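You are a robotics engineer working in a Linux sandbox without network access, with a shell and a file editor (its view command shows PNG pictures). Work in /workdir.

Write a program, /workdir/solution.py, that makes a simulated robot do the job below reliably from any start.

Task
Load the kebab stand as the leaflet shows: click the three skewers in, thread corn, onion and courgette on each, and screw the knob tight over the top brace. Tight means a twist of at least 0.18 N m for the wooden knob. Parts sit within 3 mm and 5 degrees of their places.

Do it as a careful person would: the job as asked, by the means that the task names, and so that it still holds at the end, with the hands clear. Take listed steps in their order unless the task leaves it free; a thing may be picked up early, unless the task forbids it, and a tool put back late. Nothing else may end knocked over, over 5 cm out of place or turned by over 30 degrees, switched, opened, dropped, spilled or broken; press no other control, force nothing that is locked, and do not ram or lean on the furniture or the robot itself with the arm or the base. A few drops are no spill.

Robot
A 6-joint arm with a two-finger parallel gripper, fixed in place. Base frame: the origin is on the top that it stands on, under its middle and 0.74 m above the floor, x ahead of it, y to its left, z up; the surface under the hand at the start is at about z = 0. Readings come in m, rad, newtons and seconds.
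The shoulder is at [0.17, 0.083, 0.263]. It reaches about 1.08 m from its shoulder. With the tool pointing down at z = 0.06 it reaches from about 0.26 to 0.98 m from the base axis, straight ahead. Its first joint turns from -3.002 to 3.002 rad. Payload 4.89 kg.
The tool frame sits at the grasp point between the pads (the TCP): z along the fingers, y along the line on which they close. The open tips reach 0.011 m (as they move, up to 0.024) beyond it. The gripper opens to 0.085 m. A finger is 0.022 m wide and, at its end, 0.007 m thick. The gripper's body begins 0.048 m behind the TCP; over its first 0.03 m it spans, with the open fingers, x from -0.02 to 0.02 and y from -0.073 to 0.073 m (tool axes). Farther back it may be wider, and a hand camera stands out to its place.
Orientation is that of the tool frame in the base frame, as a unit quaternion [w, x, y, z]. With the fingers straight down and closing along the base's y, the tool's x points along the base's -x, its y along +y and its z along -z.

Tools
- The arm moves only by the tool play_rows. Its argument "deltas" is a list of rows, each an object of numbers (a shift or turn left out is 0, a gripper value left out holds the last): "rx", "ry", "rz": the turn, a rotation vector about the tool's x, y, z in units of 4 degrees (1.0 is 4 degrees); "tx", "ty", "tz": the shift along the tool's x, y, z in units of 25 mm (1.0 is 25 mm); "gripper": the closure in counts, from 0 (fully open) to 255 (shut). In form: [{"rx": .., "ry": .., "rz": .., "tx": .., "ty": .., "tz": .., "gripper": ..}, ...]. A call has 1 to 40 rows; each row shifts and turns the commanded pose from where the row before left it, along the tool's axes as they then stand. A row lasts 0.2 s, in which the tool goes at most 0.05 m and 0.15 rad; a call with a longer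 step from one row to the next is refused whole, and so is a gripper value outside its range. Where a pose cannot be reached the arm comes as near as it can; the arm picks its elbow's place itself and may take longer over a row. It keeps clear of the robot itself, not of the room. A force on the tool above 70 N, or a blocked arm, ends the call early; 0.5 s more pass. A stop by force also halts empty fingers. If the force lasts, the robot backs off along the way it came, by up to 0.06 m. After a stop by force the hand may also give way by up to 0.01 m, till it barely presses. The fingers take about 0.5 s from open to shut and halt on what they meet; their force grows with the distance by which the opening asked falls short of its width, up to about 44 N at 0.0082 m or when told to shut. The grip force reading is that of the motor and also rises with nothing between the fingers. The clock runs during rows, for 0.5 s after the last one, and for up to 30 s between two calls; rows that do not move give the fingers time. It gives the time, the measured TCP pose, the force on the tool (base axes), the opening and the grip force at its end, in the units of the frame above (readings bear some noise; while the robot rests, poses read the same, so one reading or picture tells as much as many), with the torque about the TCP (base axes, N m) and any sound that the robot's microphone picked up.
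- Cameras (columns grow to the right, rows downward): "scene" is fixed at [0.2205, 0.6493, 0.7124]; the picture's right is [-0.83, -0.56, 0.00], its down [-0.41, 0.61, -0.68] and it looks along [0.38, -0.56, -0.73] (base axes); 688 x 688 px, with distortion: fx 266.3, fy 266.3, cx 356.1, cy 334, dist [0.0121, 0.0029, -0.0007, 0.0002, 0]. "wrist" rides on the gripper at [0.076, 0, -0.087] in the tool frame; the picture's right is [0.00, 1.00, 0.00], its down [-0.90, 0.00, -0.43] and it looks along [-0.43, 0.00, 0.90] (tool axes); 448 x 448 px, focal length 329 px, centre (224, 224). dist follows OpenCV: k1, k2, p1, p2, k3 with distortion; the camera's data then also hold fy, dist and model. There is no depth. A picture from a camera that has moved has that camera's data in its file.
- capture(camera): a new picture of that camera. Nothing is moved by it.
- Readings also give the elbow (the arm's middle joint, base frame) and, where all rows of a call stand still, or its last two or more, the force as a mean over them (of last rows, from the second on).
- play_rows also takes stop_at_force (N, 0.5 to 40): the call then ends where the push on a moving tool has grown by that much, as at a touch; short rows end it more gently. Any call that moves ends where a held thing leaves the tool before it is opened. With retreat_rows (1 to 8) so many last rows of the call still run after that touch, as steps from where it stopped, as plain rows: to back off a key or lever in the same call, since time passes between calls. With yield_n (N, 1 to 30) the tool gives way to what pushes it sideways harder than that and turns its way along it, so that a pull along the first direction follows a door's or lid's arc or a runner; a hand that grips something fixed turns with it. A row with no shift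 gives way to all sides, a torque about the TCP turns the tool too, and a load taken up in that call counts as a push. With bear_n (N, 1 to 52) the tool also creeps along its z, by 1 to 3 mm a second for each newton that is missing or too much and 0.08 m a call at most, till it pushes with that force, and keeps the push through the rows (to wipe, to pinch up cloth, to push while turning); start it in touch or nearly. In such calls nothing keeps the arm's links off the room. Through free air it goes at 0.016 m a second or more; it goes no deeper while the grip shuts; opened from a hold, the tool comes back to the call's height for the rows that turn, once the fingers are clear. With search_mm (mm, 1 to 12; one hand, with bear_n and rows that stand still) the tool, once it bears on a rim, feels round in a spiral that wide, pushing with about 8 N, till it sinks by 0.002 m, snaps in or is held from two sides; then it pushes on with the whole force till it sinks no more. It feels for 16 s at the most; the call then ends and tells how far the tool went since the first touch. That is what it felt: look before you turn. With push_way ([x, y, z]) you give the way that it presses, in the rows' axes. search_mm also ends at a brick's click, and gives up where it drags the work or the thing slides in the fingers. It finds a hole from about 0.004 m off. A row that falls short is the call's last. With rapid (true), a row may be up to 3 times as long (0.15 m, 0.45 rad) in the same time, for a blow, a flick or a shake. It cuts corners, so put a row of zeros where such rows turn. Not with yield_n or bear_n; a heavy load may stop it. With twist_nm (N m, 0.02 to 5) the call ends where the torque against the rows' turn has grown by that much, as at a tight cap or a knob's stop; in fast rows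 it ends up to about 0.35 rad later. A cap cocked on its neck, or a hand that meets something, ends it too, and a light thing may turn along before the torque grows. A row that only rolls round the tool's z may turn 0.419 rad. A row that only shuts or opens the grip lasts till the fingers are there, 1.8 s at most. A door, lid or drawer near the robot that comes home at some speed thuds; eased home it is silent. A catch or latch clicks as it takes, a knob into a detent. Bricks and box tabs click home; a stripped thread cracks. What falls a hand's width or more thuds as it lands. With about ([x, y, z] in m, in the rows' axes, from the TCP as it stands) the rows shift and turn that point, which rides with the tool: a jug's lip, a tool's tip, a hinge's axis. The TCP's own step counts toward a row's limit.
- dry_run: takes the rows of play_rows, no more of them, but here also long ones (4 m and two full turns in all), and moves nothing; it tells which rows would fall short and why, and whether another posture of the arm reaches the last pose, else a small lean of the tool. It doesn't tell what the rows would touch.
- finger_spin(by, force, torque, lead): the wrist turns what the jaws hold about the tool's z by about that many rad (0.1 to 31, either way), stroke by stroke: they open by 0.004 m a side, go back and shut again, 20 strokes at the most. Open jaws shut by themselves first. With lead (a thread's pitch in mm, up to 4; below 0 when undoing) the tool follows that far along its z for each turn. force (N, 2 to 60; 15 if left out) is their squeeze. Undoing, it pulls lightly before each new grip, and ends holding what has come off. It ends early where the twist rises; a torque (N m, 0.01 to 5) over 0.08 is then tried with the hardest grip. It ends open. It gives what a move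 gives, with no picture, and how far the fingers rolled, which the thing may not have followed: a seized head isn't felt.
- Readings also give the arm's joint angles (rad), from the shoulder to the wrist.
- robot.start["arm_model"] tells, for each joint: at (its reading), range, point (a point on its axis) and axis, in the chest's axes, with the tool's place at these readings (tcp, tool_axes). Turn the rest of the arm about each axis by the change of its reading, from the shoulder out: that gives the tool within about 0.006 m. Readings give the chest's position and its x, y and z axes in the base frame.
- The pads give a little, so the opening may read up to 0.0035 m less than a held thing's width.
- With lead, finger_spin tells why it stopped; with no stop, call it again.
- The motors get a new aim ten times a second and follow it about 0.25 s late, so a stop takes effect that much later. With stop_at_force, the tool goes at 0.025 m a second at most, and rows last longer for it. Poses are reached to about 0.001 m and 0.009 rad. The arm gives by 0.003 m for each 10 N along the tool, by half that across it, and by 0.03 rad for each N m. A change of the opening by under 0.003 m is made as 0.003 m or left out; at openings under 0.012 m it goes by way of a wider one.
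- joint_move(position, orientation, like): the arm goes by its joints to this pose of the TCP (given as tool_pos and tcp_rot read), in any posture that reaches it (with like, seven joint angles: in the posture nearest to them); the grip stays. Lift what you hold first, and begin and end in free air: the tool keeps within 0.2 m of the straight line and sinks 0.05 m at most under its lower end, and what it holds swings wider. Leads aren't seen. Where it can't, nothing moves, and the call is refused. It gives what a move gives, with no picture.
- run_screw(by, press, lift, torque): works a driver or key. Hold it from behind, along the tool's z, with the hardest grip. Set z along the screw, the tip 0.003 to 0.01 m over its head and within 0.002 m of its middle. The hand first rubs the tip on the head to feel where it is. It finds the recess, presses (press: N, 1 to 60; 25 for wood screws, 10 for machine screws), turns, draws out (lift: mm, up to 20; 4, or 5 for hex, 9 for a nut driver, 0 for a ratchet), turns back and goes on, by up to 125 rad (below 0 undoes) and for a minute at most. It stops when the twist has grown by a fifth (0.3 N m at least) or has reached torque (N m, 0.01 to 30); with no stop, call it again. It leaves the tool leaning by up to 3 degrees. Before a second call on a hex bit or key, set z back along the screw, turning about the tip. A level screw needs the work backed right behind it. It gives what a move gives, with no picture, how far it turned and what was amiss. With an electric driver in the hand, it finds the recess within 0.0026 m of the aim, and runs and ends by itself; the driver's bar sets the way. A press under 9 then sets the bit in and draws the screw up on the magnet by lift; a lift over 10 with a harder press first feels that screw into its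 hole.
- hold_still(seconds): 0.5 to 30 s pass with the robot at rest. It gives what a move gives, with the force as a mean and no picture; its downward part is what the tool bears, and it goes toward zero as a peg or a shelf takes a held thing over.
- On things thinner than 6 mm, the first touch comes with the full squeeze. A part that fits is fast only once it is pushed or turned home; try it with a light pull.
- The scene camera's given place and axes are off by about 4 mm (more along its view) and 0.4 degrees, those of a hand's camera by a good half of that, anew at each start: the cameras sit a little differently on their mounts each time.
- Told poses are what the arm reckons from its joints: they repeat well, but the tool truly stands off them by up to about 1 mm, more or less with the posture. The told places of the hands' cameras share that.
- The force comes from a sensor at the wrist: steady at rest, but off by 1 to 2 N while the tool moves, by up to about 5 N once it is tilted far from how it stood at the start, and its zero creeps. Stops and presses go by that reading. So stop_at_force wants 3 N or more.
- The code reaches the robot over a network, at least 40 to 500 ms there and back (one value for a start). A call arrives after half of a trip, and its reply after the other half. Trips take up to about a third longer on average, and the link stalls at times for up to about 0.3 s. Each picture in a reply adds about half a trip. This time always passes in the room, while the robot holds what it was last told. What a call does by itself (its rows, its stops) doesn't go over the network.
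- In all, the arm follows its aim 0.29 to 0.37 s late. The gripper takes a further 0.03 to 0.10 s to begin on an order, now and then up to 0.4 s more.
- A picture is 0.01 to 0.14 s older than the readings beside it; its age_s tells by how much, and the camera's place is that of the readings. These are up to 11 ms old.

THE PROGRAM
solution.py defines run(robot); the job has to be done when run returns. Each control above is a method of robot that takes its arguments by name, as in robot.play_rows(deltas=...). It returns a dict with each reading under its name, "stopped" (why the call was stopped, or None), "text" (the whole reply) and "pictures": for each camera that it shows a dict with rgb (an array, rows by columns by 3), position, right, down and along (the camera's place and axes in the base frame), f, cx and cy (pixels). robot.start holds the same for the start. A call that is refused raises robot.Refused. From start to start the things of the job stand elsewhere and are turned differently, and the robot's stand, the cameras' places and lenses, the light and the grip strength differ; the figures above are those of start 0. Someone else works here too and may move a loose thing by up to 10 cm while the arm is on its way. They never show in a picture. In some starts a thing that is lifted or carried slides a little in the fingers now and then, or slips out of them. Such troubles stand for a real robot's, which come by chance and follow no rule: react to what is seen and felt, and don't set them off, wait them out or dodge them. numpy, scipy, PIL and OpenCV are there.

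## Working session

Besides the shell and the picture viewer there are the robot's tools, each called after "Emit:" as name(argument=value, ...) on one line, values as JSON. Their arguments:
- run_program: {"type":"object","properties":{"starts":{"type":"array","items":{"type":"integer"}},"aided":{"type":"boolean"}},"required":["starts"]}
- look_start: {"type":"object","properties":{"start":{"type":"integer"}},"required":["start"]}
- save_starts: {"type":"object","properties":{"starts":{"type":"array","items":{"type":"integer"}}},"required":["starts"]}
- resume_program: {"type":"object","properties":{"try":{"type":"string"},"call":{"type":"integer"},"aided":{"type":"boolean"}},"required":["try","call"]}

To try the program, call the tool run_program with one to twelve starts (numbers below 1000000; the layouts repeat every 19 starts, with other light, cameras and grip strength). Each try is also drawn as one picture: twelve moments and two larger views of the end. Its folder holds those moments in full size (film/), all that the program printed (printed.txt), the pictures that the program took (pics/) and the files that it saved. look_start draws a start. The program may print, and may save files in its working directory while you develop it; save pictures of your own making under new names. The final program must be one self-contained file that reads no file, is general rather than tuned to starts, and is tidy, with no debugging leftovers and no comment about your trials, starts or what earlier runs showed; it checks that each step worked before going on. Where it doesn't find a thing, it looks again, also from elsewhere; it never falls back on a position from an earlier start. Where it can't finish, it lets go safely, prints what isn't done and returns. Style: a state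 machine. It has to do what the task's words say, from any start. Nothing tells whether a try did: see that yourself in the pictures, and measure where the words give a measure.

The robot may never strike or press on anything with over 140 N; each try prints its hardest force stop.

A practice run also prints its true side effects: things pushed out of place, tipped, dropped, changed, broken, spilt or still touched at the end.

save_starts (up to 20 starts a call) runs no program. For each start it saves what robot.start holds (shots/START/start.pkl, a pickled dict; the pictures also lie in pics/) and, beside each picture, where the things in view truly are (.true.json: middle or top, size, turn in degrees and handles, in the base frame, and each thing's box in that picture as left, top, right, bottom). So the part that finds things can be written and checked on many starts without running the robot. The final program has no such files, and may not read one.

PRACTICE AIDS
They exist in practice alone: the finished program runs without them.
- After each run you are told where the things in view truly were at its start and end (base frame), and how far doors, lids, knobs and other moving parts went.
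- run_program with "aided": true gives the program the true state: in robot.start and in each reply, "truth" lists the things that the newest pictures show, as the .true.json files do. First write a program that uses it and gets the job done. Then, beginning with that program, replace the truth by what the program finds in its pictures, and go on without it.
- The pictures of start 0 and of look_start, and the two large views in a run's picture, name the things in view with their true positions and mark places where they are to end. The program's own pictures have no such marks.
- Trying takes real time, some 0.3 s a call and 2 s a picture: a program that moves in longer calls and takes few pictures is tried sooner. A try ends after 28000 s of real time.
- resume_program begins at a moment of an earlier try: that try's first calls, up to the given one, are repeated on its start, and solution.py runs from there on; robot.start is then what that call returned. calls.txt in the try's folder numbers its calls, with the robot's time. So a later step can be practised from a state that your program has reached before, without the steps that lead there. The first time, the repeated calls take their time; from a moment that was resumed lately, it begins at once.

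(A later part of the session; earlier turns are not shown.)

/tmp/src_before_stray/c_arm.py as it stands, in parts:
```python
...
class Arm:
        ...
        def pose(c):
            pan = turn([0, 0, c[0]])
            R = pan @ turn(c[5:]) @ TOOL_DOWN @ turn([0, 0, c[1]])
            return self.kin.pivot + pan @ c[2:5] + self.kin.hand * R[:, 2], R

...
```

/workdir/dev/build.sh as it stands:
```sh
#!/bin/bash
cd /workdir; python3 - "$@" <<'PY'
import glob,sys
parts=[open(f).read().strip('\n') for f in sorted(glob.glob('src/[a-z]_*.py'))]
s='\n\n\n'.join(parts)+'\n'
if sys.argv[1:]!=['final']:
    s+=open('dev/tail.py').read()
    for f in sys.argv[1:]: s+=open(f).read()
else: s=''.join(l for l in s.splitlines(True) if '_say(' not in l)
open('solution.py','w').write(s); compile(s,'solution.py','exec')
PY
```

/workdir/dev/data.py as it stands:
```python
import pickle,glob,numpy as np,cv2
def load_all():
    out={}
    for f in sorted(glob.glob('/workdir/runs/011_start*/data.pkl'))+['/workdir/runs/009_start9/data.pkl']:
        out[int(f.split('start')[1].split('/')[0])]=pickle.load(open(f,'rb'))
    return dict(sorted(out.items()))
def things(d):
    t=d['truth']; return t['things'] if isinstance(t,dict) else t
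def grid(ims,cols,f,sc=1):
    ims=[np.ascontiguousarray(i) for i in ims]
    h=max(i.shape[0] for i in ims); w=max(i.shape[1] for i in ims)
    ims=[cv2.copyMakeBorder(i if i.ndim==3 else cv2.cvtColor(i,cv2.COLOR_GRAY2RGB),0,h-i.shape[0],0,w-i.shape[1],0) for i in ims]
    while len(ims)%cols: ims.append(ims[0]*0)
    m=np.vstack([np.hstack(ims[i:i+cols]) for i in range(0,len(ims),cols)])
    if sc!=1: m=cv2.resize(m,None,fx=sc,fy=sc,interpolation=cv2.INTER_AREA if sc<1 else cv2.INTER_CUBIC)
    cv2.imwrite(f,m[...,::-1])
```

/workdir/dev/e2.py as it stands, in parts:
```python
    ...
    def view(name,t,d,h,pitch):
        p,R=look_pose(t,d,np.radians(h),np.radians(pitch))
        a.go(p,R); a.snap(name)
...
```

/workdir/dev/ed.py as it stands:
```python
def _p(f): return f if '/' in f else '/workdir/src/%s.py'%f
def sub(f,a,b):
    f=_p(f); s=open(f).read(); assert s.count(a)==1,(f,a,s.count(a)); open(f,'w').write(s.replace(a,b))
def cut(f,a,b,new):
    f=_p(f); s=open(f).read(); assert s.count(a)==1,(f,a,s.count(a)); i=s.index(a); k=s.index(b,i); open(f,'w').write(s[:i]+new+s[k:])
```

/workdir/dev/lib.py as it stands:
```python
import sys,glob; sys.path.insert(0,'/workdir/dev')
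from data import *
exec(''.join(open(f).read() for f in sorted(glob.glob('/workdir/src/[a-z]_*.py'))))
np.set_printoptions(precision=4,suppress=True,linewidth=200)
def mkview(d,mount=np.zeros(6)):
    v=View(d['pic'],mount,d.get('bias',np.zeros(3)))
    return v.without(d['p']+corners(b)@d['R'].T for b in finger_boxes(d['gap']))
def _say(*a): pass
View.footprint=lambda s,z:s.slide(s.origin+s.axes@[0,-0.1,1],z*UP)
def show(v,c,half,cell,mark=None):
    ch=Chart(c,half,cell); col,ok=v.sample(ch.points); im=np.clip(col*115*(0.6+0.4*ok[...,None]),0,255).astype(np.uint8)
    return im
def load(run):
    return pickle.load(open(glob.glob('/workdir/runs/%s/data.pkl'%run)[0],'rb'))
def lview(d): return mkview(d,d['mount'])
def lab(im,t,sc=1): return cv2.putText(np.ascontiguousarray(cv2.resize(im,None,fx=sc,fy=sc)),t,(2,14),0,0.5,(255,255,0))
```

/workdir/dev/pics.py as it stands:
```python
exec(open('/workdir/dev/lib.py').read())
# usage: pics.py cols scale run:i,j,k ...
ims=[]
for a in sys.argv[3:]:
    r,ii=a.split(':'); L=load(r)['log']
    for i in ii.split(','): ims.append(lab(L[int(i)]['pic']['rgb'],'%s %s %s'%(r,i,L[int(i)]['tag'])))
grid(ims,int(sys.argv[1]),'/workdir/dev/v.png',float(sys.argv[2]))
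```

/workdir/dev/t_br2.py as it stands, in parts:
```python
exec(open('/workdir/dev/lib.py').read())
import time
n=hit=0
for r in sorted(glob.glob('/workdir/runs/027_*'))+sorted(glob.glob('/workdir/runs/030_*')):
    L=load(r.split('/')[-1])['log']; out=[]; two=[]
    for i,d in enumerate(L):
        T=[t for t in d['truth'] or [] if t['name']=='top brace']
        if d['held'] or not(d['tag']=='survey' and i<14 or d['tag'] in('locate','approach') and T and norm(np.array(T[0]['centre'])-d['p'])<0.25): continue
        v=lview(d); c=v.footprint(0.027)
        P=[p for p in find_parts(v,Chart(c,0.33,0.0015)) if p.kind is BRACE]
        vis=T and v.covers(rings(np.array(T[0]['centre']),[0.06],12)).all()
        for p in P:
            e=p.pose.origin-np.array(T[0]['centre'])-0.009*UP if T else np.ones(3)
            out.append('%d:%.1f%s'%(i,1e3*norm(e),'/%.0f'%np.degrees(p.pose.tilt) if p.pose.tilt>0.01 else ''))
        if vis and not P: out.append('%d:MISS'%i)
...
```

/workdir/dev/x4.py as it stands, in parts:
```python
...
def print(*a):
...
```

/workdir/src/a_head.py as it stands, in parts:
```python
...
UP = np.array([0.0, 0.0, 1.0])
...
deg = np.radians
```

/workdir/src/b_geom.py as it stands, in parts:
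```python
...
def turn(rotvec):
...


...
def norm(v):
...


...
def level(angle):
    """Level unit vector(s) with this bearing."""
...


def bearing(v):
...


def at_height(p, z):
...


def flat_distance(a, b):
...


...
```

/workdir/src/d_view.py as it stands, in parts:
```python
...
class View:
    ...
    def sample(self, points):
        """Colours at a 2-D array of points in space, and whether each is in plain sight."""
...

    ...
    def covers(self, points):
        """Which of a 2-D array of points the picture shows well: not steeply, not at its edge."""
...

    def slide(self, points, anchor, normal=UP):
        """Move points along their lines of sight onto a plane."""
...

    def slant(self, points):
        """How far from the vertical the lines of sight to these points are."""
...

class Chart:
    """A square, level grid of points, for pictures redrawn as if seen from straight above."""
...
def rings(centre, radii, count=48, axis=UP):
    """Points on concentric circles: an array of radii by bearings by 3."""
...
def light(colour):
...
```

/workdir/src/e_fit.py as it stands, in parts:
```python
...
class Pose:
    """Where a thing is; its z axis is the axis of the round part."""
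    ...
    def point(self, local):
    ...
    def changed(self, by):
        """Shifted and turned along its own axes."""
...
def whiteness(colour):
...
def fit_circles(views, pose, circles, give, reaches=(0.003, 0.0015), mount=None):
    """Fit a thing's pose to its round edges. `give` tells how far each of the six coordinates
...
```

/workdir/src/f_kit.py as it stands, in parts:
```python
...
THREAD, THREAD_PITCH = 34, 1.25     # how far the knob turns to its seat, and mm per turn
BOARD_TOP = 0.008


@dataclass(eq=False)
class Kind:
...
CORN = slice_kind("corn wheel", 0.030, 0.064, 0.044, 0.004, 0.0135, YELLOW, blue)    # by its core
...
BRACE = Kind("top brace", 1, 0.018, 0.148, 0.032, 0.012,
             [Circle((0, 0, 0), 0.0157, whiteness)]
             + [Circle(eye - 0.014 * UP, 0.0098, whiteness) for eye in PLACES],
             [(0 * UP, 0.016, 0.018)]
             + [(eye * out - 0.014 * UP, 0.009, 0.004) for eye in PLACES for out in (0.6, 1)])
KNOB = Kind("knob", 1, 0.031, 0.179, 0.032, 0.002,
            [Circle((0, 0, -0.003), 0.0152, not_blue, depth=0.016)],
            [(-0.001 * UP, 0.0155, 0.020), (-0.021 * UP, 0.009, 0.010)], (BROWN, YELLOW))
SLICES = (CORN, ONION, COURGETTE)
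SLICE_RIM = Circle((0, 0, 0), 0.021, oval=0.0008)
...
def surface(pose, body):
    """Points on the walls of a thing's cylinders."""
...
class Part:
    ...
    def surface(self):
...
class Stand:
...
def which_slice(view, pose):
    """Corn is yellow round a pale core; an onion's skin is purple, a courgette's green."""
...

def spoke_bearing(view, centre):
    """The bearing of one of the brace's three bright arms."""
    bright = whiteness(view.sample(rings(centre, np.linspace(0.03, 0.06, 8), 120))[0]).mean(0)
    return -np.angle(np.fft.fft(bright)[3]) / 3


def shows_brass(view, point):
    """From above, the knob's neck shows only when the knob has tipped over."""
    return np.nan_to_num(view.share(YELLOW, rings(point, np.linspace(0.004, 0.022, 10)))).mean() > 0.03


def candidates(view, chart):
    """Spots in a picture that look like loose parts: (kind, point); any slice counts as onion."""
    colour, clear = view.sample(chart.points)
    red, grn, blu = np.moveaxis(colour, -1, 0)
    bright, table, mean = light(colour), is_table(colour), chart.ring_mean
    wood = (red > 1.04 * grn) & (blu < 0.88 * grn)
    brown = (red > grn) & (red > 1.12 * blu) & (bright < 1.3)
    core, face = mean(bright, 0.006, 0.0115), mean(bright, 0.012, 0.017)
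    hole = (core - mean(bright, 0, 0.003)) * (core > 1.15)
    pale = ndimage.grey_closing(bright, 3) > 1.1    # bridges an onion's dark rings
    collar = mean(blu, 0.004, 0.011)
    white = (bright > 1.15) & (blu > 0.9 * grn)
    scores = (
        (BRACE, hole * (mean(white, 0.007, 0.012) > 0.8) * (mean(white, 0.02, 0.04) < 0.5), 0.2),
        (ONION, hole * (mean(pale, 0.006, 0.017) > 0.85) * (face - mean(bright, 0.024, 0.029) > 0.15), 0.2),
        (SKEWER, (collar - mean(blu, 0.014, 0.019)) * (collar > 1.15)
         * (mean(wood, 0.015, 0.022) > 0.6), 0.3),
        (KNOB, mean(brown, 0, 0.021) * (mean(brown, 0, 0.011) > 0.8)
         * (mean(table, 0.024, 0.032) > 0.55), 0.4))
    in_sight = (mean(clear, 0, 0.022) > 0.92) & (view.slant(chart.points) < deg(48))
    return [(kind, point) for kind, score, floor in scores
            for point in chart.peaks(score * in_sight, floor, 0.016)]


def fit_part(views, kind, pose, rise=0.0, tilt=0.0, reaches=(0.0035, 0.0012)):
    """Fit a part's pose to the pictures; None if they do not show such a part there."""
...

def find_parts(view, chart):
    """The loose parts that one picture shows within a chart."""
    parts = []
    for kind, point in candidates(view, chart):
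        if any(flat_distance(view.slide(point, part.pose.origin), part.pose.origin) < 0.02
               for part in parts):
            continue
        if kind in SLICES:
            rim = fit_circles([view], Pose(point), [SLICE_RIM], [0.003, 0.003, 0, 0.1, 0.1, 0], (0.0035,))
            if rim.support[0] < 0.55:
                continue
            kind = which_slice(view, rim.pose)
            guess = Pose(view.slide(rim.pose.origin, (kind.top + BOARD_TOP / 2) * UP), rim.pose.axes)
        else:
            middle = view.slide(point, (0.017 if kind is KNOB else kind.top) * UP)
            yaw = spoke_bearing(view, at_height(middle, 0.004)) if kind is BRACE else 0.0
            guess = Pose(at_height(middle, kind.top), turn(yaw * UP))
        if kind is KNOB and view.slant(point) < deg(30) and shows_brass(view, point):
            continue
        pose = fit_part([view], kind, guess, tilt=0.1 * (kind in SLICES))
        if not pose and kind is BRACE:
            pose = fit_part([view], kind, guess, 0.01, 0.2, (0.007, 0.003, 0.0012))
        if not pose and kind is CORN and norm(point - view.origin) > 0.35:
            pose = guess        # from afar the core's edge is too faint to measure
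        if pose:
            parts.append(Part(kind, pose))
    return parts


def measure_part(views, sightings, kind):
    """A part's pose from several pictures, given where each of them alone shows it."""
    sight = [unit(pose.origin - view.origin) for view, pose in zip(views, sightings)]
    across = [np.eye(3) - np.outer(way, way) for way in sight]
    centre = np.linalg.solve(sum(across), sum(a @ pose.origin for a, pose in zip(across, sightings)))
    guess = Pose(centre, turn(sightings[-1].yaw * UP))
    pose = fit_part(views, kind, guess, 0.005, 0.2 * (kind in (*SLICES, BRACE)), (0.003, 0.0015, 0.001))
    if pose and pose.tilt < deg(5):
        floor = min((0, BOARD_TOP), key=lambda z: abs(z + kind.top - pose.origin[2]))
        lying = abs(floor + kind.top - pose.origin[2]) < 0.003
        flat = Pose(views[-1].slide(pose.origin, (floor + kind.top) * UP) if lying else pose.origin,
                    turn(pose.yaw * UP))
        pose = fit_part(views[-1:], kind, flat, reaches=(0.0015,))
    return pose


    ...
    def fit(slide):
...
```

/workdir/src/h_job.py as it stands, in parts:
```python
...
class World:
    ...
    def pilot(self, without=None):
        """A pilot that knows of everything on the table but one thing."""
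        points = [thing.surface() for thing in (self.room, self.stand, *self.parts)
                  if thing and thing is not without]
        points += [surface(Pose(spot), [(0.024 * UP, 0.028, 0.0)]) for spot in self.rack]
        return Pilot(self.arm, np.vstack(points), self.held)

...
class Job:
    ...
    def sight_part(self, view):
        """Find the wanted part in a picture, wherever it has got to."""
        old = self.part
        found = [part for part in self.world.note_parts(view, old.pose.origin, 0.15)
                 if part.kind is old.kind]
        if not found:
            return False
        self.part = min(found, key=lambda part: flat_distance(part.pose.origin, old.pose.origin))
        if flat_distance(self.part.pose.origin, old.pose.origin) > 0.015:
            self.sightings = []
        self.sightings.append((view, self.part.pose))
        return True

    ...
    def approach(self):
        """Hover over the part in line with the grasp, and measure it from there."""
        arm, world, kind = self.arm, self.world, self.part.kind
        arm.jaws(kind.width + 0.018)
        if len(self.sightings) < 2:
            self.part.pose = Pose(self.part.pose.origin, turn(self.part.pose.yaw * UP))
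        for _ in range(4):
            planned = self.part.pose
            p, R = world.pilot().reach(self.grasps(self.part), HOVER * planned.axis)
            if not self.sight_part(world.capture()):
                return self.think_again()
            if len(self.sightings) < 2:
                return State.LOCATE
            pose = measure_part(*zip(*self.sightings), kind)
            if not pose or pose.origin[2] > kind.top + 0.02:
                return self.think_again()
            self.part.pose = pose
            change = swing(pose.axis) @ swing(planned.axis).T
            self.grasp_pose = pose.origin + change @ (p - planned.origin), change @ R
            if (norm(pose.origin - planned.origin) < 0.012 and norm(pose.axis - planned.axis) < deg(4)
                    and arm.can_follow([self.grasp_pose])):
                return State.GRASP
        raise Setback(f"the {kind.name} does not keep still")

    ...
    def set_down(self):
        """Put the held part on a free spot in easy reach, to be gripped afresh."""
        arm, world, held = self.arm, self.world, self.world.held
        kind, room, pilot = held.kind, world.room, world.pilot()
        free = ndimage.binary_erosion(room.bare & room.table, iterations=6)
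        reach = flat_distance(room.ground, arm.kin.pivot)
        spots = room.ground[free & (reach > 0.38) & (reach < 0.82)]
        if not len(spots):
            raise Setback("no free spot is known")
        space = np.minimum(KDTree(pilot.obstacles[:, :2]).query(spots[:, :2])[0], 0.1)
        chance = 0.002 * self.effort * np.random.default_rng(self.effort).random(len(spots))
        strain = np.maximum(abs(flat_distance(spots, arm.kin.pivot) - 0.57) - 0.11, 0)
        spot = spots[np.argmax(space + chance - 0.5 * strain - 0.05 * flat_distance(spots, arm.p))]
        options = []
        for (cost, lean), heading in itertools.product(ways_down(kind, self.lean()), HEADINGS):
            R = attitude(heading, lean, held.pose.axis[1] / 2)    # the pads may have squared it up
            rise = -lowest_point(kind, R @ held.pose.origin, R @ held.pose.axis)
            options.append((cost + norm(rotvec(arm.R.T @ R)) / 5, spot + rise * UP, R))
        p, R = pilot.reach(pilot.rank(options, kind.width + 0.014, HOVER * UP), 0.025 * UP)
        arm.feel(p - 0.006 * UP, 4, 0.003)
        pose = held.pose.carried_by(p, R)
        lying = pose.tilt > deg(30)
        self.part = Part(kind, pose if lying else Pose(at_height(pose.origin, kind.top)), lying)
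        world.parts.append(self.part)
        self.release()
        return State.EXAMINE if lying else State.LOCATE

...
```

```bash
cd /workdir && python3 dev/ev3.py '032_start3' '032_start7' '032_start10' | cut -c1-700
```

```text
== 032_start3
 1: DROP(top 0.10 #48 p11) Sv L A !(top brace is not where it was #73 p16) Sv L A !(top brace is not where it was #93 p20) Sv L A !(top brace is not where it was #113 p24) Sv L A !(top brace is not where it was #139 p30) Sv L A G
 2: DROP(top 0.10 #170 p35) Sv L A !(top brace is not where it was #191 p39) Sv L A !(top brace is not where it was #210 p43) Sv L A !(top brace is not where it was #229 p47) Sv L A !(top brace is not where it was #248 p51) Sv L A !(top brace is not where it was #264 p54) GIVEUP L A G SD L A G
 3: DROP(knob 0.23 #307 p59) Sv Ex <[0.835,-0.386,0.016] d=[-1.1,0.3,-1.3] tilt 91/90> !(place is out of reach #336 p66) LR Ex <[0.835,-0.386,0.016] d=[-0.4,0.1,-1.5] tilt 90/90> !(place is out of reach #361 p73) LR Ex <[0.835,-0.386,0.016] d=[-1.0,0.8,-0.8] tilt 93/90> !(place is out of reach #386 p80) LR Ex <[0.835,-0.386,0.016] d=[-1.1,0.4,-0.7] tilt 88/90> !(place is out of reach #410 p87) LR Ex <[0.835,-0.386,0.016] d=[-0.8,0.2,-0.2] tilt 95/90> !(place is out of reach #435 p94) LR Ex <[0.835,-0.386,0.016] d=[-1.1,0.1,0.1] tilt 96/90> !(place is out of reach #459 p101) LR Ex <[0.835,-0.386,0.016] d=[-1.5,0.8,1.6] tilt 87/90> !(place is out of reach #484 p108) LR Ex <[0.835,-0.386,0.016]
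 4: DROP(onion 0.11 #680 p160) Sv L A G
 5: DROP(onion 0.12 #712 p165) Sv Ex !(a close look did not show onion slice #786 p187) L A Ex !(a close look did not show onion slice #807 p192) L A G
 6: SD L A G
 7: DROP(corn 0.08 #855 p198) Sv Ex <[0.526,-0.329,0.025] d=[-0.1,0.1,0.1] tilt 114/70> G !(fingers met something on way to corn wheel #880 p202) Ex <[0.526,-0.329,0.025] d=[-0.3,-0.0,0.2] tilt 67/70> G SD L A G
 8: DROP(corn 0.08 #925 p208) Sv Ex <[0.523,-0.355,0.026] d=[-0.2,0.4,-0.4] tilt 122/62> G SD L A G
 9: SD L A G
 10: DROP(courgette 0.08 #1007 p220) Sv Ex <[0.66,-0.276,0.032] d=[-0.7,-1.9,1.8] tilt 41/133> G SD L A G
 11: DROP(courgette 0.10 #1059 p227) Sv Ex <[0.716,-0.254,0.02] d=[-0.0,0.5,1.4] tilt 94/90> G SD L A G Sv L A G
 12: UNFINISHED SD
== 032_start7
 1: DROP(top 0.08 #48 p11) Sv L A G
 2: DROP(top 0.17 #81 p16) Sv L A G
 3: DROP(top 0.08 #117 p22) Sv L A G
 4: DROP(top 0.12 #150 p27) Sv L A !(top brace is not where it was #168 p30) Sv L A !(top brace is not where it was #184 p33) Sv L A !(top brace is not where it was #200 p36) Sv L A !(top brace is not where it was #216 p39) Sv L A !(top brace is not where it was #232 p42) GIVEUP L A G
 5: DROP(knob 0.12 #257 p45) Sv Ex <[0.535,-0.232,0.016] d=[-0.2,-1.1,-0.5] tilt 92/90> G !(a move did not arrive: stopped in row 3: held th #285 p49) Sv Ex <[0.544,-0.227,0.016] d=[0.5,-0.8,-0.6] tilt 90/90> G SD Ex <[0.565,0.009,0.016] d=[-0.1,-0.8,-1.4] tilt 90/90> G SD L A G
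 6: DROP(knob 0.10 #358 p59) Sv Ex <[0.732,-0.271,0.016] d=[-1.2,-1.2,-0.2] tilt 90/90> G !(fingers met something on way to knob #383 p63) Ex <[0.732,-0.271,0.016] d=[-1.8,-0.9,-1.5] tilt 90/90> G !(fingers met something on way to knob #401 p66) Ex <[0.732,-0.271,0.016] d=[-1.8,-0.7,-1.3] tilt 89/90> G !(fingers met something on way to knob #419 p69) Ex <[0.734,-0.272,0.016] d=[-2.3,-0.8,-1.4] tilt 90/90> G !(fingers met something on way to knob #437 p72) Ex <[0.731,-0.271,0.016] d=[-1.4,-0.6,-1.4] tilt 89/90> G !(fingers met something on way to knob #455 p75) Ex <[0.731,-0.271,0.016] d=[-0.8,-0.8,-1.0] tilt 90/90> G !(fingers met something on way to knob #473 p78) Ex <[0.733,-0.271,0.016] d
 7: DROP(knob 0.08 #580 p94) Sv L !(knob is not where it was #608 p101) Sv Ex <[0.622,-0.356,0.024] d=[-2.1,1.0,4.6] tilt 174/180> G SD Ex <[0.725,-0.02,0.016] d=[-1.0,-0.2,-1.5] tilt 90/90> G SD L A G
 8: SD L A G
 9: DROP(onion 0.22 #709 p116) Sv L A G
 10: DROP(onion 0.08 #738 p120) Sv L A G
 11: SD L A G
 12: DROP(corn 0.11 #789 p127) Sv L A G
 13: DROP(corn 0.37 #818 p131) Sv L A G
 14: SD L A G
 15: DROP(courgette 0.10 #875 p140) Sv L A G
 16: DROP(courgette 0.09 #904 p144) Sv Ex <[0.594,-0.172,0.02] d=[-0.9,0.5,0.5] tilt 88/90> G SD L A G
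 17: UNFINISHED SD
== 032_start10
 1: DROP(top 0.11 #57 p14) Sv L A !(top brace is not where it was #84 p20) Sv L A !(top brace is not where it was #100 p23) Sv !(no top brace was found #141 p35) Sv L A !(top brace is not where it was #156 p38) Sv L A !(top brace is not where it was #172 p41) GIVEUP L A G
 2: DROP(knob 0.15 #196 p44) Sv Ex <[0.673,-0.146,0.016] d=[0.3,0.4,-0.4] tilt 178/180> G SD Ex <[0.659,-0.084,0.016] d=[0.2,0.8,-0.3] tilt 89/90> G SD L A G
 3: DROP(knob 0.43 #274 p55) Sv Ex <[0.208,-0.496,0.016] d=[-0.0,-0.3,-1.2] tilt 3/0> G SD Ex <[0.179,-0.588,0.015] d=[0.8,-0.7,0.5] tilt 67/60> G SD L A G SD L A G SD L A G SD L A G SD L A G SD L A G SD L A G SD L A G SD L A G SD L A G SD L A G SD L A G SD L A G SD L A G SD L A G SD L A G SD L A G SD L A G SD L A G SD L A G SD L A G SD L A G SD L A G SD L A G SD L A G SD GIVEUP L A G
 4: DROP(onion 0.25 #842 p120) Sv L A G
 5: DROP(onion 0.24 #875 p125) Sv L A G
 6: SD L A G
 7: DROP(corn 0.22 #929 p133) Sv Ex <[0.61,-0.06,0.021] d=[-0.8,0.5,0.6] tilt 87/90> G SD L A G
 8: DROP(corn 0.24 #984 p141) Sv L A G
 9: SD L A G
 10: DROP(courgette 0.10 #1044 p151) Sv Ex <[0.484,-0.38,0.02] d=[0.3,-0.8,1.9] tilt 91/90> G SD Ex <[0.185,-0.462,0.02] d=[0.6,0.3,1.0] tilt 92/90> G SD L A G
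 11: DROP(courgette 0.08 #1129 p161) Sv Ex <[0.581,-0.171,0.02] d=[0.4,0.4,1.3] tilt 92/90> G SD L A G
 12: UNFINISHED SD
```

```bash
cd /workdir && cat > dev/t_br3.py <<'E'
exec(open('/workdir/dev/lib.py').read())
ims=[]
for r,ii in (('032_start3',(15,16)),('032_start3',(38,39)),('032_start7',(29,30)),('032_start10',(19,20))):
    L=load(r)['log']; S=[]
    for i in ii:
        d=L[i]; T=[t for t in d['truth'] if t['name']=='top brace'][0]; v=lview(d); c=np.array(T['centre'])
        P=[p for p in find_parts(v,Chart(c,0.15,0.0015)) if p.kind is BRACE]
        print(r,i,d['tag'],T['centre'],T['tilt'],[(p.pose.origin,round(np.degrees(p.pose.tilt))) for p in P])
        ims.append(lab(d['pic']['rgb'],'%s %d'%(r,i))); S+=[(v,p.pose) for p in P]
    if len(S)==2:
        p=measure_part(*zip(*S),BRACE); print('   ',p and (p.origin,np.degrees(p.tilt)))
grid(ims,4,'/workdir/dev/v.png',0.8)
E
python3 dev/t_br3.py
```

```text
032_start3 15 approach [0.719, -0.253, 0.018] 18 [(array([ 0.717 , -0.2647,  0.0273]), 18)]
032_start3 16 approach [0.719, -0.253, 0.018] 18 []
032_start3 38 locate [0.543, -0.271, 0.026] 24 [(array([ 0.543 , -0.282 ,  0.0415]), 15)]
032_start3 39 approach [0.543, -0.271, 0.026] 24 []
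032_start7 29 locate [0.523, -0.32, 0.03] 16 [(array([ 0.5134, -0.3302,  0.0365]), 16)]
032_start7 30 approach [0.523, -0.32, 0.03] 16 [(array([ 0.5139, -0.3299,  0.0377]), 17)]
    (array([ 0.5134, -0.3298,  0.0387]), np.float64(16.935790412311984))
032_start10 19 locate [0.682, -0.229, 0.03] 18 [(array([ 0.6707, -0.2386,  0.0331]), 19)]
032_start10 20 approach [0.682, -0.229, 0.03] 18 [(array([ 0.6704, -0.2393,  0.0345]), 18)]
    (array([ 0.6707, -0.2389,  0.0348]), np.float64(18.207818802874097))
```

View /workdir/dev/v.png

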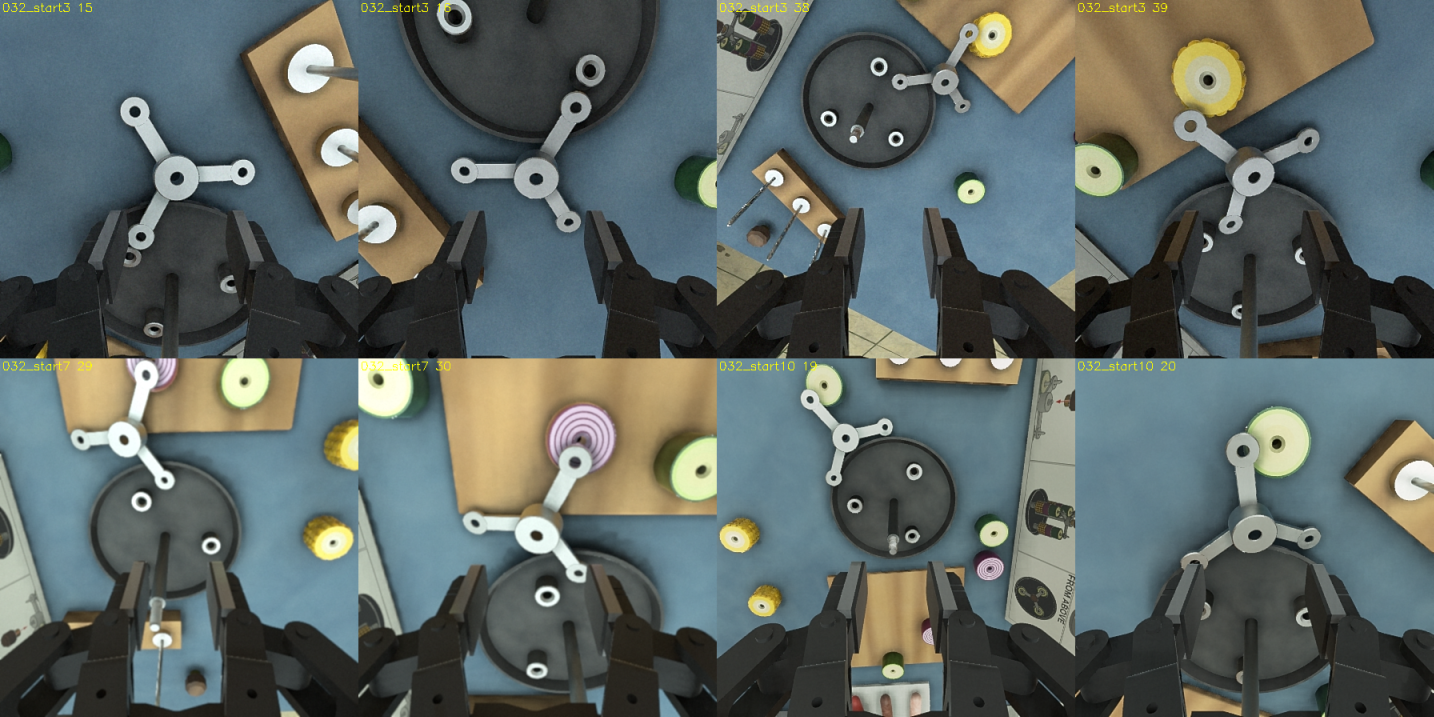

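```bash
cd /workdir && cat > dev/t_br4.py <<'E'
exec(open('/workdir/dev/lib.py').read())
for r,ii in (('032_start3',range(11,56)),('032_start7',range(27,43)),('032_start10',range(14,42))):
    L=load(r)['log']; S=[]
    for i in ii:
        d=L[i]; T=[t for t in d['truth'] if t['name']=='top brace']; v=lview(d)
        if not T or d['held']: continue
        T=T[0]; c=np.array(T['centre'])
        if not v.covers(rings(c,[0.02],8)).all(): continue
        ch=Chart(at_height(c,0.027),0.15,0.0015)
        C=[p for k,p in candidates(v,ch) if k is BRACE and flat_distance(p,c)<0.04]
        P=[p for p in find_parts(v,ch) if p.kind is BRACE]
        if not P: print(r,i,d['tag'],T['tilt'],'cand',len(C), 'bright %.2f'%np.median(light(v.sample(rings(C[0] if C else c,[0.01]))[0])))
        if d['tag'] in('survey','locate'): S=[]
        S+=[(v,p.pose) for p in P]
        if len(S)>1:
            p=measure_part(*zip(*S),BRACE)
            if not p: print(r,i,'measure failed',[(s.origin,round(np.degrees(s.tilt))) for _,s in S])
E
python3 dev/t_br4.py; grep -A14 "#76 \|#77 " runs/032_start10/log.txt | cut -c1-170 | head -30
```

```text
032_start3 16 approach 18 cand 1 bright 1.66
032_start3 20 approach 18 cand 1 bright 1.65
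032_start3 24 approach 18 cand 1 bright 1.65
032_start3 37 locate 24 cand 1 bright 1.61
032_start3 39 approach 24 cand 1 bright 1.67
032_start3 41 locate 24 cand 1 bright 1.61
032_start3 43 approach 24 cand 0 bright 0.98
032_start3 45 locate 24 cand 1 bright 1.60
032_start3 47 approach 24 cand 1 bright 1.67
032_start3 49 locate 24 cand 1 bright 1.60
032_start3 51 approach 24 cand 0 bright 1.02
032_start3 53 locate 24 cand 1 bright 1.44
032_start3 54 approach 24 cand 0 bright 1.03
032_start7 42 approach 16 cand 1 bright 1.71
032_start10 16 survey 18 cand 1 bright 1.72
032_start10 18 locate 18 cand 1 bright 1.69
032_start10 25 survey 18 cand 0 bright 0.78
032_start10 38 measure failed [(array([ 0.6702, -0.2387,  0.0331]), 18), (array([ 0.6702, -0.2391,  0.0348]), 18)]
  #76 pic 18 
  #78 play_ n=13  t=112 p=[0.6191, -0.2945, 0.2802] F=[0.1, 0.4, 0.0] T=[-0.05, 0.0, 0.01] gap=0.0300/0  
  #79 pic 19 
APPROACH cpu=14 ('top brace', [0.6707, -0.2386, 0.0331], np.float64(18.6))
  #80 play_ n=1  t=113 p=[0.6191, -0.2944, 0.2802] F=[0.0, 0.2, -0.1] T=[-0.03, 0.0, 0.01] gap=0.0501/0  
  #82 play_ n=10  t=116 p=[0.6712, -0.2388, 0.1102] F=[-0.2, 0.2, 0.6] T=[-0.04, -0.05, 0.04] gap=0.0501/0  
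  #83 joint n=0  t=118 p=[0.6711, -0.2388, 0.1103] F=[-0.1, 0.1, 0.6] T=[-0.01, -0.02, 0.03] gap=0.0501/0  
  #84 pic 20 
  SETBACK the top brace is not where it was
PRINT approach: the top brace is not where it was
RECOVER cpu=15 ('top brace', [0.6707, -0.2386, 0.0331], np.float64(0.0))
  #85 play_ n=1  t=119 p=[0.6711, -0.2387, 0.1103] F=[-0.3, 0.1, 0.4] T=[-0.02, -0.05, 0.03] gap=0.0661/0  
  #86 play_ n=5  t=121 p=[0.6706, -0.2385, 0.2006] F=[0.2, -0.2, -0.2] T=[0.04, 0.03, -0.02] gap=0.0661/0  
  #87 joint n=0  t=122 p=[0.6706, -0.2385, 0.2004] F=[0.3, -0.5, -0.1] T=[0.07, 0.03, -0.02] gap=0.0661/0  
CHOOSE cpu=15 ('top brace', [0.6707, -0.2386, 0.0331], np.float64(0.0))
```

```bash
cd /workdir && python3 - <<'E'
exec(open('dev/ed.py').read())
cut('f_kit','def spoke_bearing(','def shows_brass','')
sub('f_kit','(BRACE, hole * (mean(white, 0.007','(BRACE, (hole + 0.2) * (mean(white, 0.007')
sub('f_kit','''def find_parts(view, chart):''','''def fit_brace(view, point):
    """The brace with its hub near a point, flat on the table or propped up on one side."""
    fits = []
    for rise, tilt in [(0, 0 * UP)] + [(0.015, 0.3 * way) for way in level(deg(np.arange(0, 360, 60)))]:
        hub = Pose(view.slide(point, (BRACE.top + rise) * UP), turn(tilt))
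        arms = rings(hub.point(-0.014 * UP), np.linspace(0.03, 0.06, 8), 120, hub.axis)
        threefold = np.fft.fft(whiteness(view.sample(arms)[0]).mean(0))[3] / 120
        if abs(threefold) > 0.04:
            guess = hub.changed(np.r_[0, 0, 0, -np.angle(threefold) / 3 * UP])
            fits.append(fit_circles([view], guess, BRACE.circles, [0.003, 0.003, rise, *[10 * rise] * 2, 0.05],
                                    (0.006, 0.003, 0.0012)))
            if not rise and fits[0].support.min() > 0.6:
                break
    best = max(fits, key=lambda fit: fit.support.sum(), default=None)
    return best.pose if best and best.support.mean() > 0.6 else None


def find_parts(view, chart):''')
cut('f_kit','''        if kind in SLICES:
            rim = fit_circles''','''        if pose:
            parts.append''','''        if kind is BRACE:
            pose = fit_brace(view, point)
        elif kind in SLICES:
            kind, pose = fit_slice(view, point)
        elif kind is KNOB and view.slant(point) < deg(30) and shows_brass(view, point):
            continue
        else:
            middle = view.slide(point, (0.017 if kind is KNOB else kind.top) * UP)
            pose = fit_part([view], kind, Pose(at_height(middle, kind.top)))
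''')
sub('f_kit','''def fit_brace(view, point):''','''def fit_slice(view, point):
    """The kind and the pose of the slice near a point, or None for both."""
    rim = fit_circles([view], Pose(point), [SLICE_RIM], [0.003, 0.003, 0, 0.1, 0.1, 0], (0.0035,))
    if rim.support[0] < 0.55:
        return None, None
    kind = which_slice(view, rim.pose)
    guess = Pose(view.slide(rim.pose.origin, (kind.top + BOARD_TOP / 2) * UP), rim.pose.axes)
    faint = kind is CORN and norm(point - view.origin) > 0.35     # its core's edge, from afar
    return kind, fit_part([view], kind, guess, tilt=0.1) or (guess if faint else None)


def fit_brace(view, point):''')
sub('f_kit','''    guess = Pose(centre, turn(sightings[-1].yaw * UP))
''','''    guess = Pose(centre, sightings[-1].axes if kind is BRACE else np.eye(3))
''')
sub('h_job','''        if len(self.sightings) < 2:
            self.part.pose = Pose(self.part.pose.origin, turn(self.part.pose.yaw * UP))
''','''        if len(self.sightings) < 2 and kind in SLICES:
            self.part.pose = Pose(self.part.pose.origin)
''')
sub('h_job','pose.origin[2] > kind.top + 0.02:','pose.origin[2] > kind.top + 0.03:')
E
time python3 dev/t_br4.py; sed -i "s#/workdir/runs/030_\*#/workdir/runs/031_start1[24]#; s#027_\*#027_start3[0-6]#" dev/t_br2.py; time python3 dev/t_br2.py
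```

```text
032_start3 43 approach 24 cand 0 bright 0.98
032_start3 51 approach 24 cand 0 bright 1.02
032_start3 54 approach 24 cand 0 bright 1.03
032_start10 20 approach 18 cand 1 bright 1.23
032_start10 23 approach 18 cand 1 bright 1.25
032_start10 25 survey 18 cand 0 bright 0.78
032_start10 38 approach 18 cand 1 bright 1.24
032_start10 41 approach 18 cand 1 bright 1.25
027_start30 7:13.0 17:13.5 74:13.1 75:13.1
027_start31 2:14.5 7:13.3 19:13.8 20:13.8
027_start32 1:16.2/1 2:15.5 3:13.4 15:13.3 16:13.5 72:12.8 73:12.7
027_start33 2:18.2 3:18.2
027_start34 2:13.6 15:13.5 25:13.9 76:13.5 77:13.7
027_start35 3:11.4 5:11.1 15:13.6 16:15.3/1 73:12.9 74:13.2
027_start36 4:15.5 14:14.6
031_start12 1:16.6 2:16.0 10:13.3 11:13.2 108:13.2 109:13.9 113:13.0 114:13.6
031_start14 1:15.8 113:14.5 114:14.1 117:14.0 118:13.6
real	1m14.004s
user	1m13.547s
sys	0m0.468s

real	3m7.099s
user	3m6.319s
sys	0m0.997s
```

```bash
cd /workdir && python3 - <<'E'
exec(open('dev/ed.py').read())
sub('f_kit','(BRACE, (hole + 0.2) * (mean(white, 0.007','(BRACE, hole * (mean(white, 0.007')
sub('f_kit','white = (bright > 1.15) & (blu > 0.9 * grn)','white = (bright > 1.05) & (blu > 0.9 * grn) & ~table')
sub('h_job','''        if not found:
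            return False
''','''        if not found and old.kind is BRACE and old in self.world.parts:
            found = [old] * bool(fit_brace(view, old.pose.origin))
        if not found:
            return False
''')
E
cat > dev/t_br5.py <<'E'
exec(open('/workdir/dev/lib.py').read())
for r,ii in (('032_start3',range(11,56)),('032_start7',range(27,43)),('032_start10',range(14,42))):
    L=load(r)['log']; S=[]; old=None; o=[]
    for i in ii:
        d=L[i]; T=[t for t in d['truth'] if t['name']=='top brace']; v=lview(d)
        if not T or d['held']: continue
        T=T[0]; c=np.array(T['centre'])
        if not v.covers(rings(c,[0.02],8)).all(): continue
        ch=Chart(at_height(c,0.027),0.15,0.0015)
        P=[p.pose for p in find_parts(v,ch) if p.kind is BRACE]; tag=''
        if not P and old: P=[old]*bool(fit_brace(v,old.origin)); tag='t'
        if d['tag'] in('survey','locate'): S=[]
        S+=[(v,p) for p in P]; old=P[0] if P else old
        if not P: o.append('%d:MISS'%i)
        elif len(S)>1:
            p=measure_part(*zip(*S),BRACE); o.append('%d%s:%s'%(i,tag,'%.1f/%.0f/%d'%(1e3*norm(p.origin-c),np.degrees(p.tilt),T['tilt']) if p else 'FAIL'))
    print(r,*o)
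E
time python3 dev/t_br5.py
```

```text
032_start3 15:15.4/18/18 16:15.4/18/18 19:15.6/18/18 20:15.7/18/18 23:15.4/18/18 24:15.5/18/18 29:15.5/18/18 30:15.4/18/18 33:15.3/18/18 34:15.4/18/18 39:14.8/24/24 43t:15.4/24/24 47:14.9/24/24 51t:15.7/24/24 54t:15.8/24/24
032_start7 30:16.2/17/16 33:16.6/17/16 36:16.5/17/16 39:16.3/17/16 42:16.4/17/16
032_start10 20:MISS 23:MISS 25:MISS 38:MISS 41:MISS
real	1m13.193s
user	1m12.820s
sys	0m0.396s
```

```bash
cd /workdir && cat > dev/t_br6.py <<'E'
exec(open('/workdir/dev/lib.py').read())
L=load('032_start10')['log']; v=lview(L[20]); point=np.array([0.6704,-0.2393,0.0345])
for rise, tilt in [(0, 0 * UP)] + [(0.015, 0.3 * way) for way in level(deg(np.arange(0, 360, 60)))]:
    hub = Pose(v.slide(point, (BRACE.top + rise) * UP), turn(tilt))
    arms = rings(hub.point(-0.014 * UP), np.linspace(0.03, 0.06, 8), 120, hub.axis)
    t = np.fft.fft(whiteness(v.sample(arms)[0]).mean(0))[3] / 120
    guess = hub.changed(np.r_[0, 0, 0, -np.angle(t) / 3 * UP])
    f=fit_circles([v], guess, BRACE.circles, [0.003, 0.003, rise, *[10 * rise] * 2, 0.05],(0.006, 0.003, 0.0012))
    print(abs(t).round(3),np.degrees(guess.yaw).round(),f.support,f.pose.origin,f.pose.axis,np.degrees(f.pose.yaw).round())
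E
python3 dev/t_br6.py
```

```text
0.051 31.0 [0.4844 0.1094 0.1842 0.2222] [ 0.6631 -0.2427  0.018 ] [0. 0. 1.] 36.0
0.054 26.0 [0.9844 0.2656 0.1026 0.2632] [ 0.6719 -0.2383  0.0384] [-0.0179 -0.2756  0.9611] 25.0
0.047 24.0 [0.7031 0.2344 0.0465 0.1719] [ 0.6664 -0.2405  0.0257] [ 0.1518 -0.2548  0.955 ] 19.0
0.043 27.0 [1.     0.2344 0.0732 0.0625] [ 0.6668 -0.2414  0.0255] [-0.002  -0.2809  0.9597] 22.0
0.045 33.0 [0.4062 0.25   0.25   0.    ] [ 0.6726 -0.2375  0.0406] [0.208  0.3357 0.9187] 27.0
0.054 38.0 [0.5625 0.7344 0.1    0.1406] [ 0.6702 -0.2397  0.0316] [-0.1783 -0.0513  0.9826] 40.0
0.053 36.0 [0.9688 0.7969 0.303  0.0714] [ 0.6702 -0.2392  0.0344] [-0.0578 -0.2617  0.9634] 35.0
```

```bash
cd /workdir && python3 - <<'E'
exec(open('dev/ed.py').read())
sub('h_job','bool(fit_brace(view, old.pose.origin))','bool(fit_part([view], BRACE, old.pose, 0.003, 0.05))')
sub('dev/t_br5.py','bool(fit_brace(v,old.origin))','bool(fit_part([v],BRACE,old,0.003,0.05))')
E
python3 dev/t_br5.py; python3 dev/pics.py 4 0.8 032_start7:60,61,62,63 032_start10:62,66,67,68; sed -n '/#37[5-9] /,/#386 /p' runs/032_start7/log.txt | cut -c1-190
```

```text
032_start3 15:15.4/18/18 16:15.4/18/18 19:15.6/18/18 20:15.7/18/18 23:15.4/18/18 24:15.5/18/18 29:15.5/18/18 30:15.4/18/18 33:15.3/18/18 34:15.4/18/18 39:14.8/24/24 43t:15.4/24/24 47:14.9/24/24 51t:15.7/24/24 54t:15.8/24/24
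032_start7 30:16.2/17/16 33:16.6/17/16 36:16.5/17/16 39:16.3/17/16 42:16.4/17/16
032_start10 20t:15.7/18/18 23t:15.9/18/18 38t:15.9/18/18 41t:15.7/18/18
  #375 pic 62 
outline knob [ 0.7296 -0.2763  0.0228] [-0.39 -0.9   0.18] [0.68 1.06 0.7  0.11]
  #377 play_ n=32  t=498 p=[0.7331, -0.2679, 0.1704] F=[-0.4, 0.5, 1.1] T=[-0.08, -0.03, 0.0] gap=0.0499/0  
  #378 pic 63 
outline knob [ 0.7287 -0.2761  0.0185] [-0.51 -0.75 -0.43] [0.69 1.07 0.86 0.11]
outline knob [ 0.7283 -0.2759  0.0158] [-0.57 -0.82  0.01] [0.61 1.07 0.66 0.1 ]
stray wooden knob at [0.732, -0.271, 0.016] d=[-1.2, -1.2, -0.2] tilt 90/90
  #380 play_ n=9  t=507 p=[0.7199, -0.2867, 0.0932] F=[-1.2, 0.8, 0.9] T=[-0.16, -0.1, -0.12] gap=0.0499/0  
  #381 joint n=0  t=508 p=[0.72, -0.2868, 0.0936] F=[-1.3, 1.0, 0.9] T=[-0.18, -0.1, -0.13] gap=0.0499/0  
GRASP cpu=53 ('knob', [0.7221, -0.285, 0.0159], np.float64(89.7))
  #382 play_ n=1  t=509 p=[0.7201, -0.2868, 0.0731] F=[-1.0, 1.0, 0.9] T=[-0.19, -0.03, -0.12] gap=0.0499/0  
  #383 play_ n=9 {'stop_at_force': 7} t=511 p=[0.7205, -0.2874, 0.0472] F=[-1.9, 1.5, 3.2] T=[-0.18, -0.15, -0.11] gap=0.0499/0  stopped in row 8: FORCE
  SETBACK the fingers met something on the way to the knob
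PRINT grasp: the fingers met something on the way to the knob
RECOVER cpu=53 ('knob', [0.7221, -0.285, 0.0159], np.float64(89.7))
  #384 play_ n=1  t=512 p=[0.7204, -0.2873, 0.0473] F=[-1.3, 1.0, 0.8] T=[-0.2, -0.1, -0.13] gap=0.0659/0  
  #385 play_ n=8  t=515 p=[0.7202, -0.2868, 0.2009] F=[-1.2, 1.0, 0.1] T=[-0.16, -0.11, -0.13] gap=0.0659/0  
  #386 joint n=0  t=516 p=[0.7203, -0.2869, 0.2009] F=[-1.3, 1.3, -0.1] T=[-0.18, -0.14, -0.14] gap=0.0659/0  
```

View /workdir/dev/v.png

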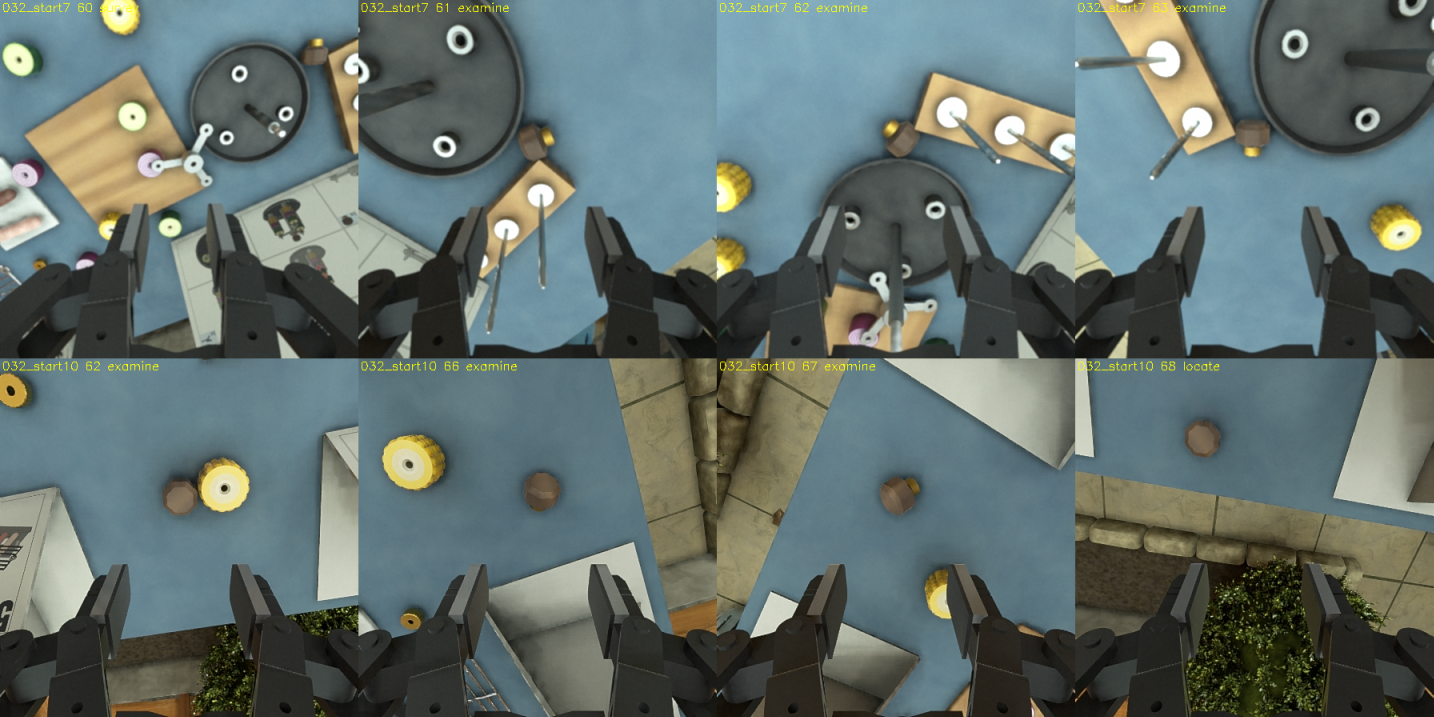

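```bash
cd /workdir && python3 - <<'E'
exec(open('dev/ed.py').read())
import pickle
L=pickle.load(open('runs/031_start14/data.pkl','rb'))['log']
print(next(t for d in L for t in d['truth'] or [] if t['name']=='skewer block'))
sub('h_job','''        points += [surface(Pose(spot), [(0.024 * UP, 0.028, 0.0)]) for spot in self.rack]
''','''        for spot in self.rack:
            neighbour = min(self.rack, key=lambda other: abs(norm(other - spot) - RACK_PITCH))
            points.append(Pose(spot, turn(bearing(neighbour - spot) * UP)).point(RACK_TOP))
''')
sub('f_kit','''BOARD_TOP = 0.008
''','''BOARD_TOP = 0.008
RACK_PITCH = 0.055          # between the holes of the block that the skewers stand in
RACK_TOP = np.mgrid[-0.028:0.028:8j, -0.025:0.025:7j, 0.024:0.024:1j].reshape(3, -1).T     # round a hole
''')
sub('h_job','''        space = np.minimum(KDTree(pilot.obstacles[:, :2]).query(spots[:, :2])[0], 0.1)
''','''        nearest = KDTree(pilot.obstacles).query
        space = np.minimum(nearest(spots + 0.015 * UP)[0], nearest(spots + 0.14 * UP)[0] - 0.06).clip(max=0.1)
''')
E
```

```text
{'name': 'skewer block', 'centre': [0.358, 0.747, 0.012], 'size': [0.05, 0.16, 0.024], 'yaw': -106.0, 'tilt': 0, 'foot_top_z': [0.0, 0.024]}
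```

```bash
cd /workdir && sed -i 's/np.mgrid\[-0.028:0.028:8j, -0.025:0.025:7j, 0.024:0.024:1j\]/np.mgrid[-0.026:0.026:7j, -0.026:0.026:7j, 0.024:0.024:1j]/' src/f_kit.py && dev/build.sh && python3 dev/smoke.py && cat dev/sum.py
```

```text
smoke ok
import sys,glob,re,numpy as np
for run in [r for a in sys.argv[1:] for r in sorted(glob.glob('/workdir/runs/'+a))]:
    L=open(run+'/log.txt').read().splitlines(); out=[]; st=''
    for ln in L:
        if re.match('[A-Z_]+ cpu',ln): st=ln.split()[0]
        m=re.search(r'#(\d+) pic (\d+) HELD (.*) d=(\[.*\]) dtilt=(\S+)',ln)
        if m and st=='CARRY':
            d=np.array(eval(m[4])); 
            if abs(d[2])>2 or abs(float(m[5]))>2 or ('brace' not in m[3] and np.hypot(*d[:2])>2): out.append('held@%s %s %s %s'%(m[2],m[3][:7],m[4],m[5]))
        if re.match('slid|twists|rise None',ln) or 'SETBACK' in ln or 'thud' in ln or 'left' in ln or 'leaves' in ln: out.append(ln.strip()[:150])
    print(run.split('/')[-1],'dry',sum('dry:' in l for l in L),'pics',sum(' pic ' in l for l in L),'|',' | '.join(out))
```

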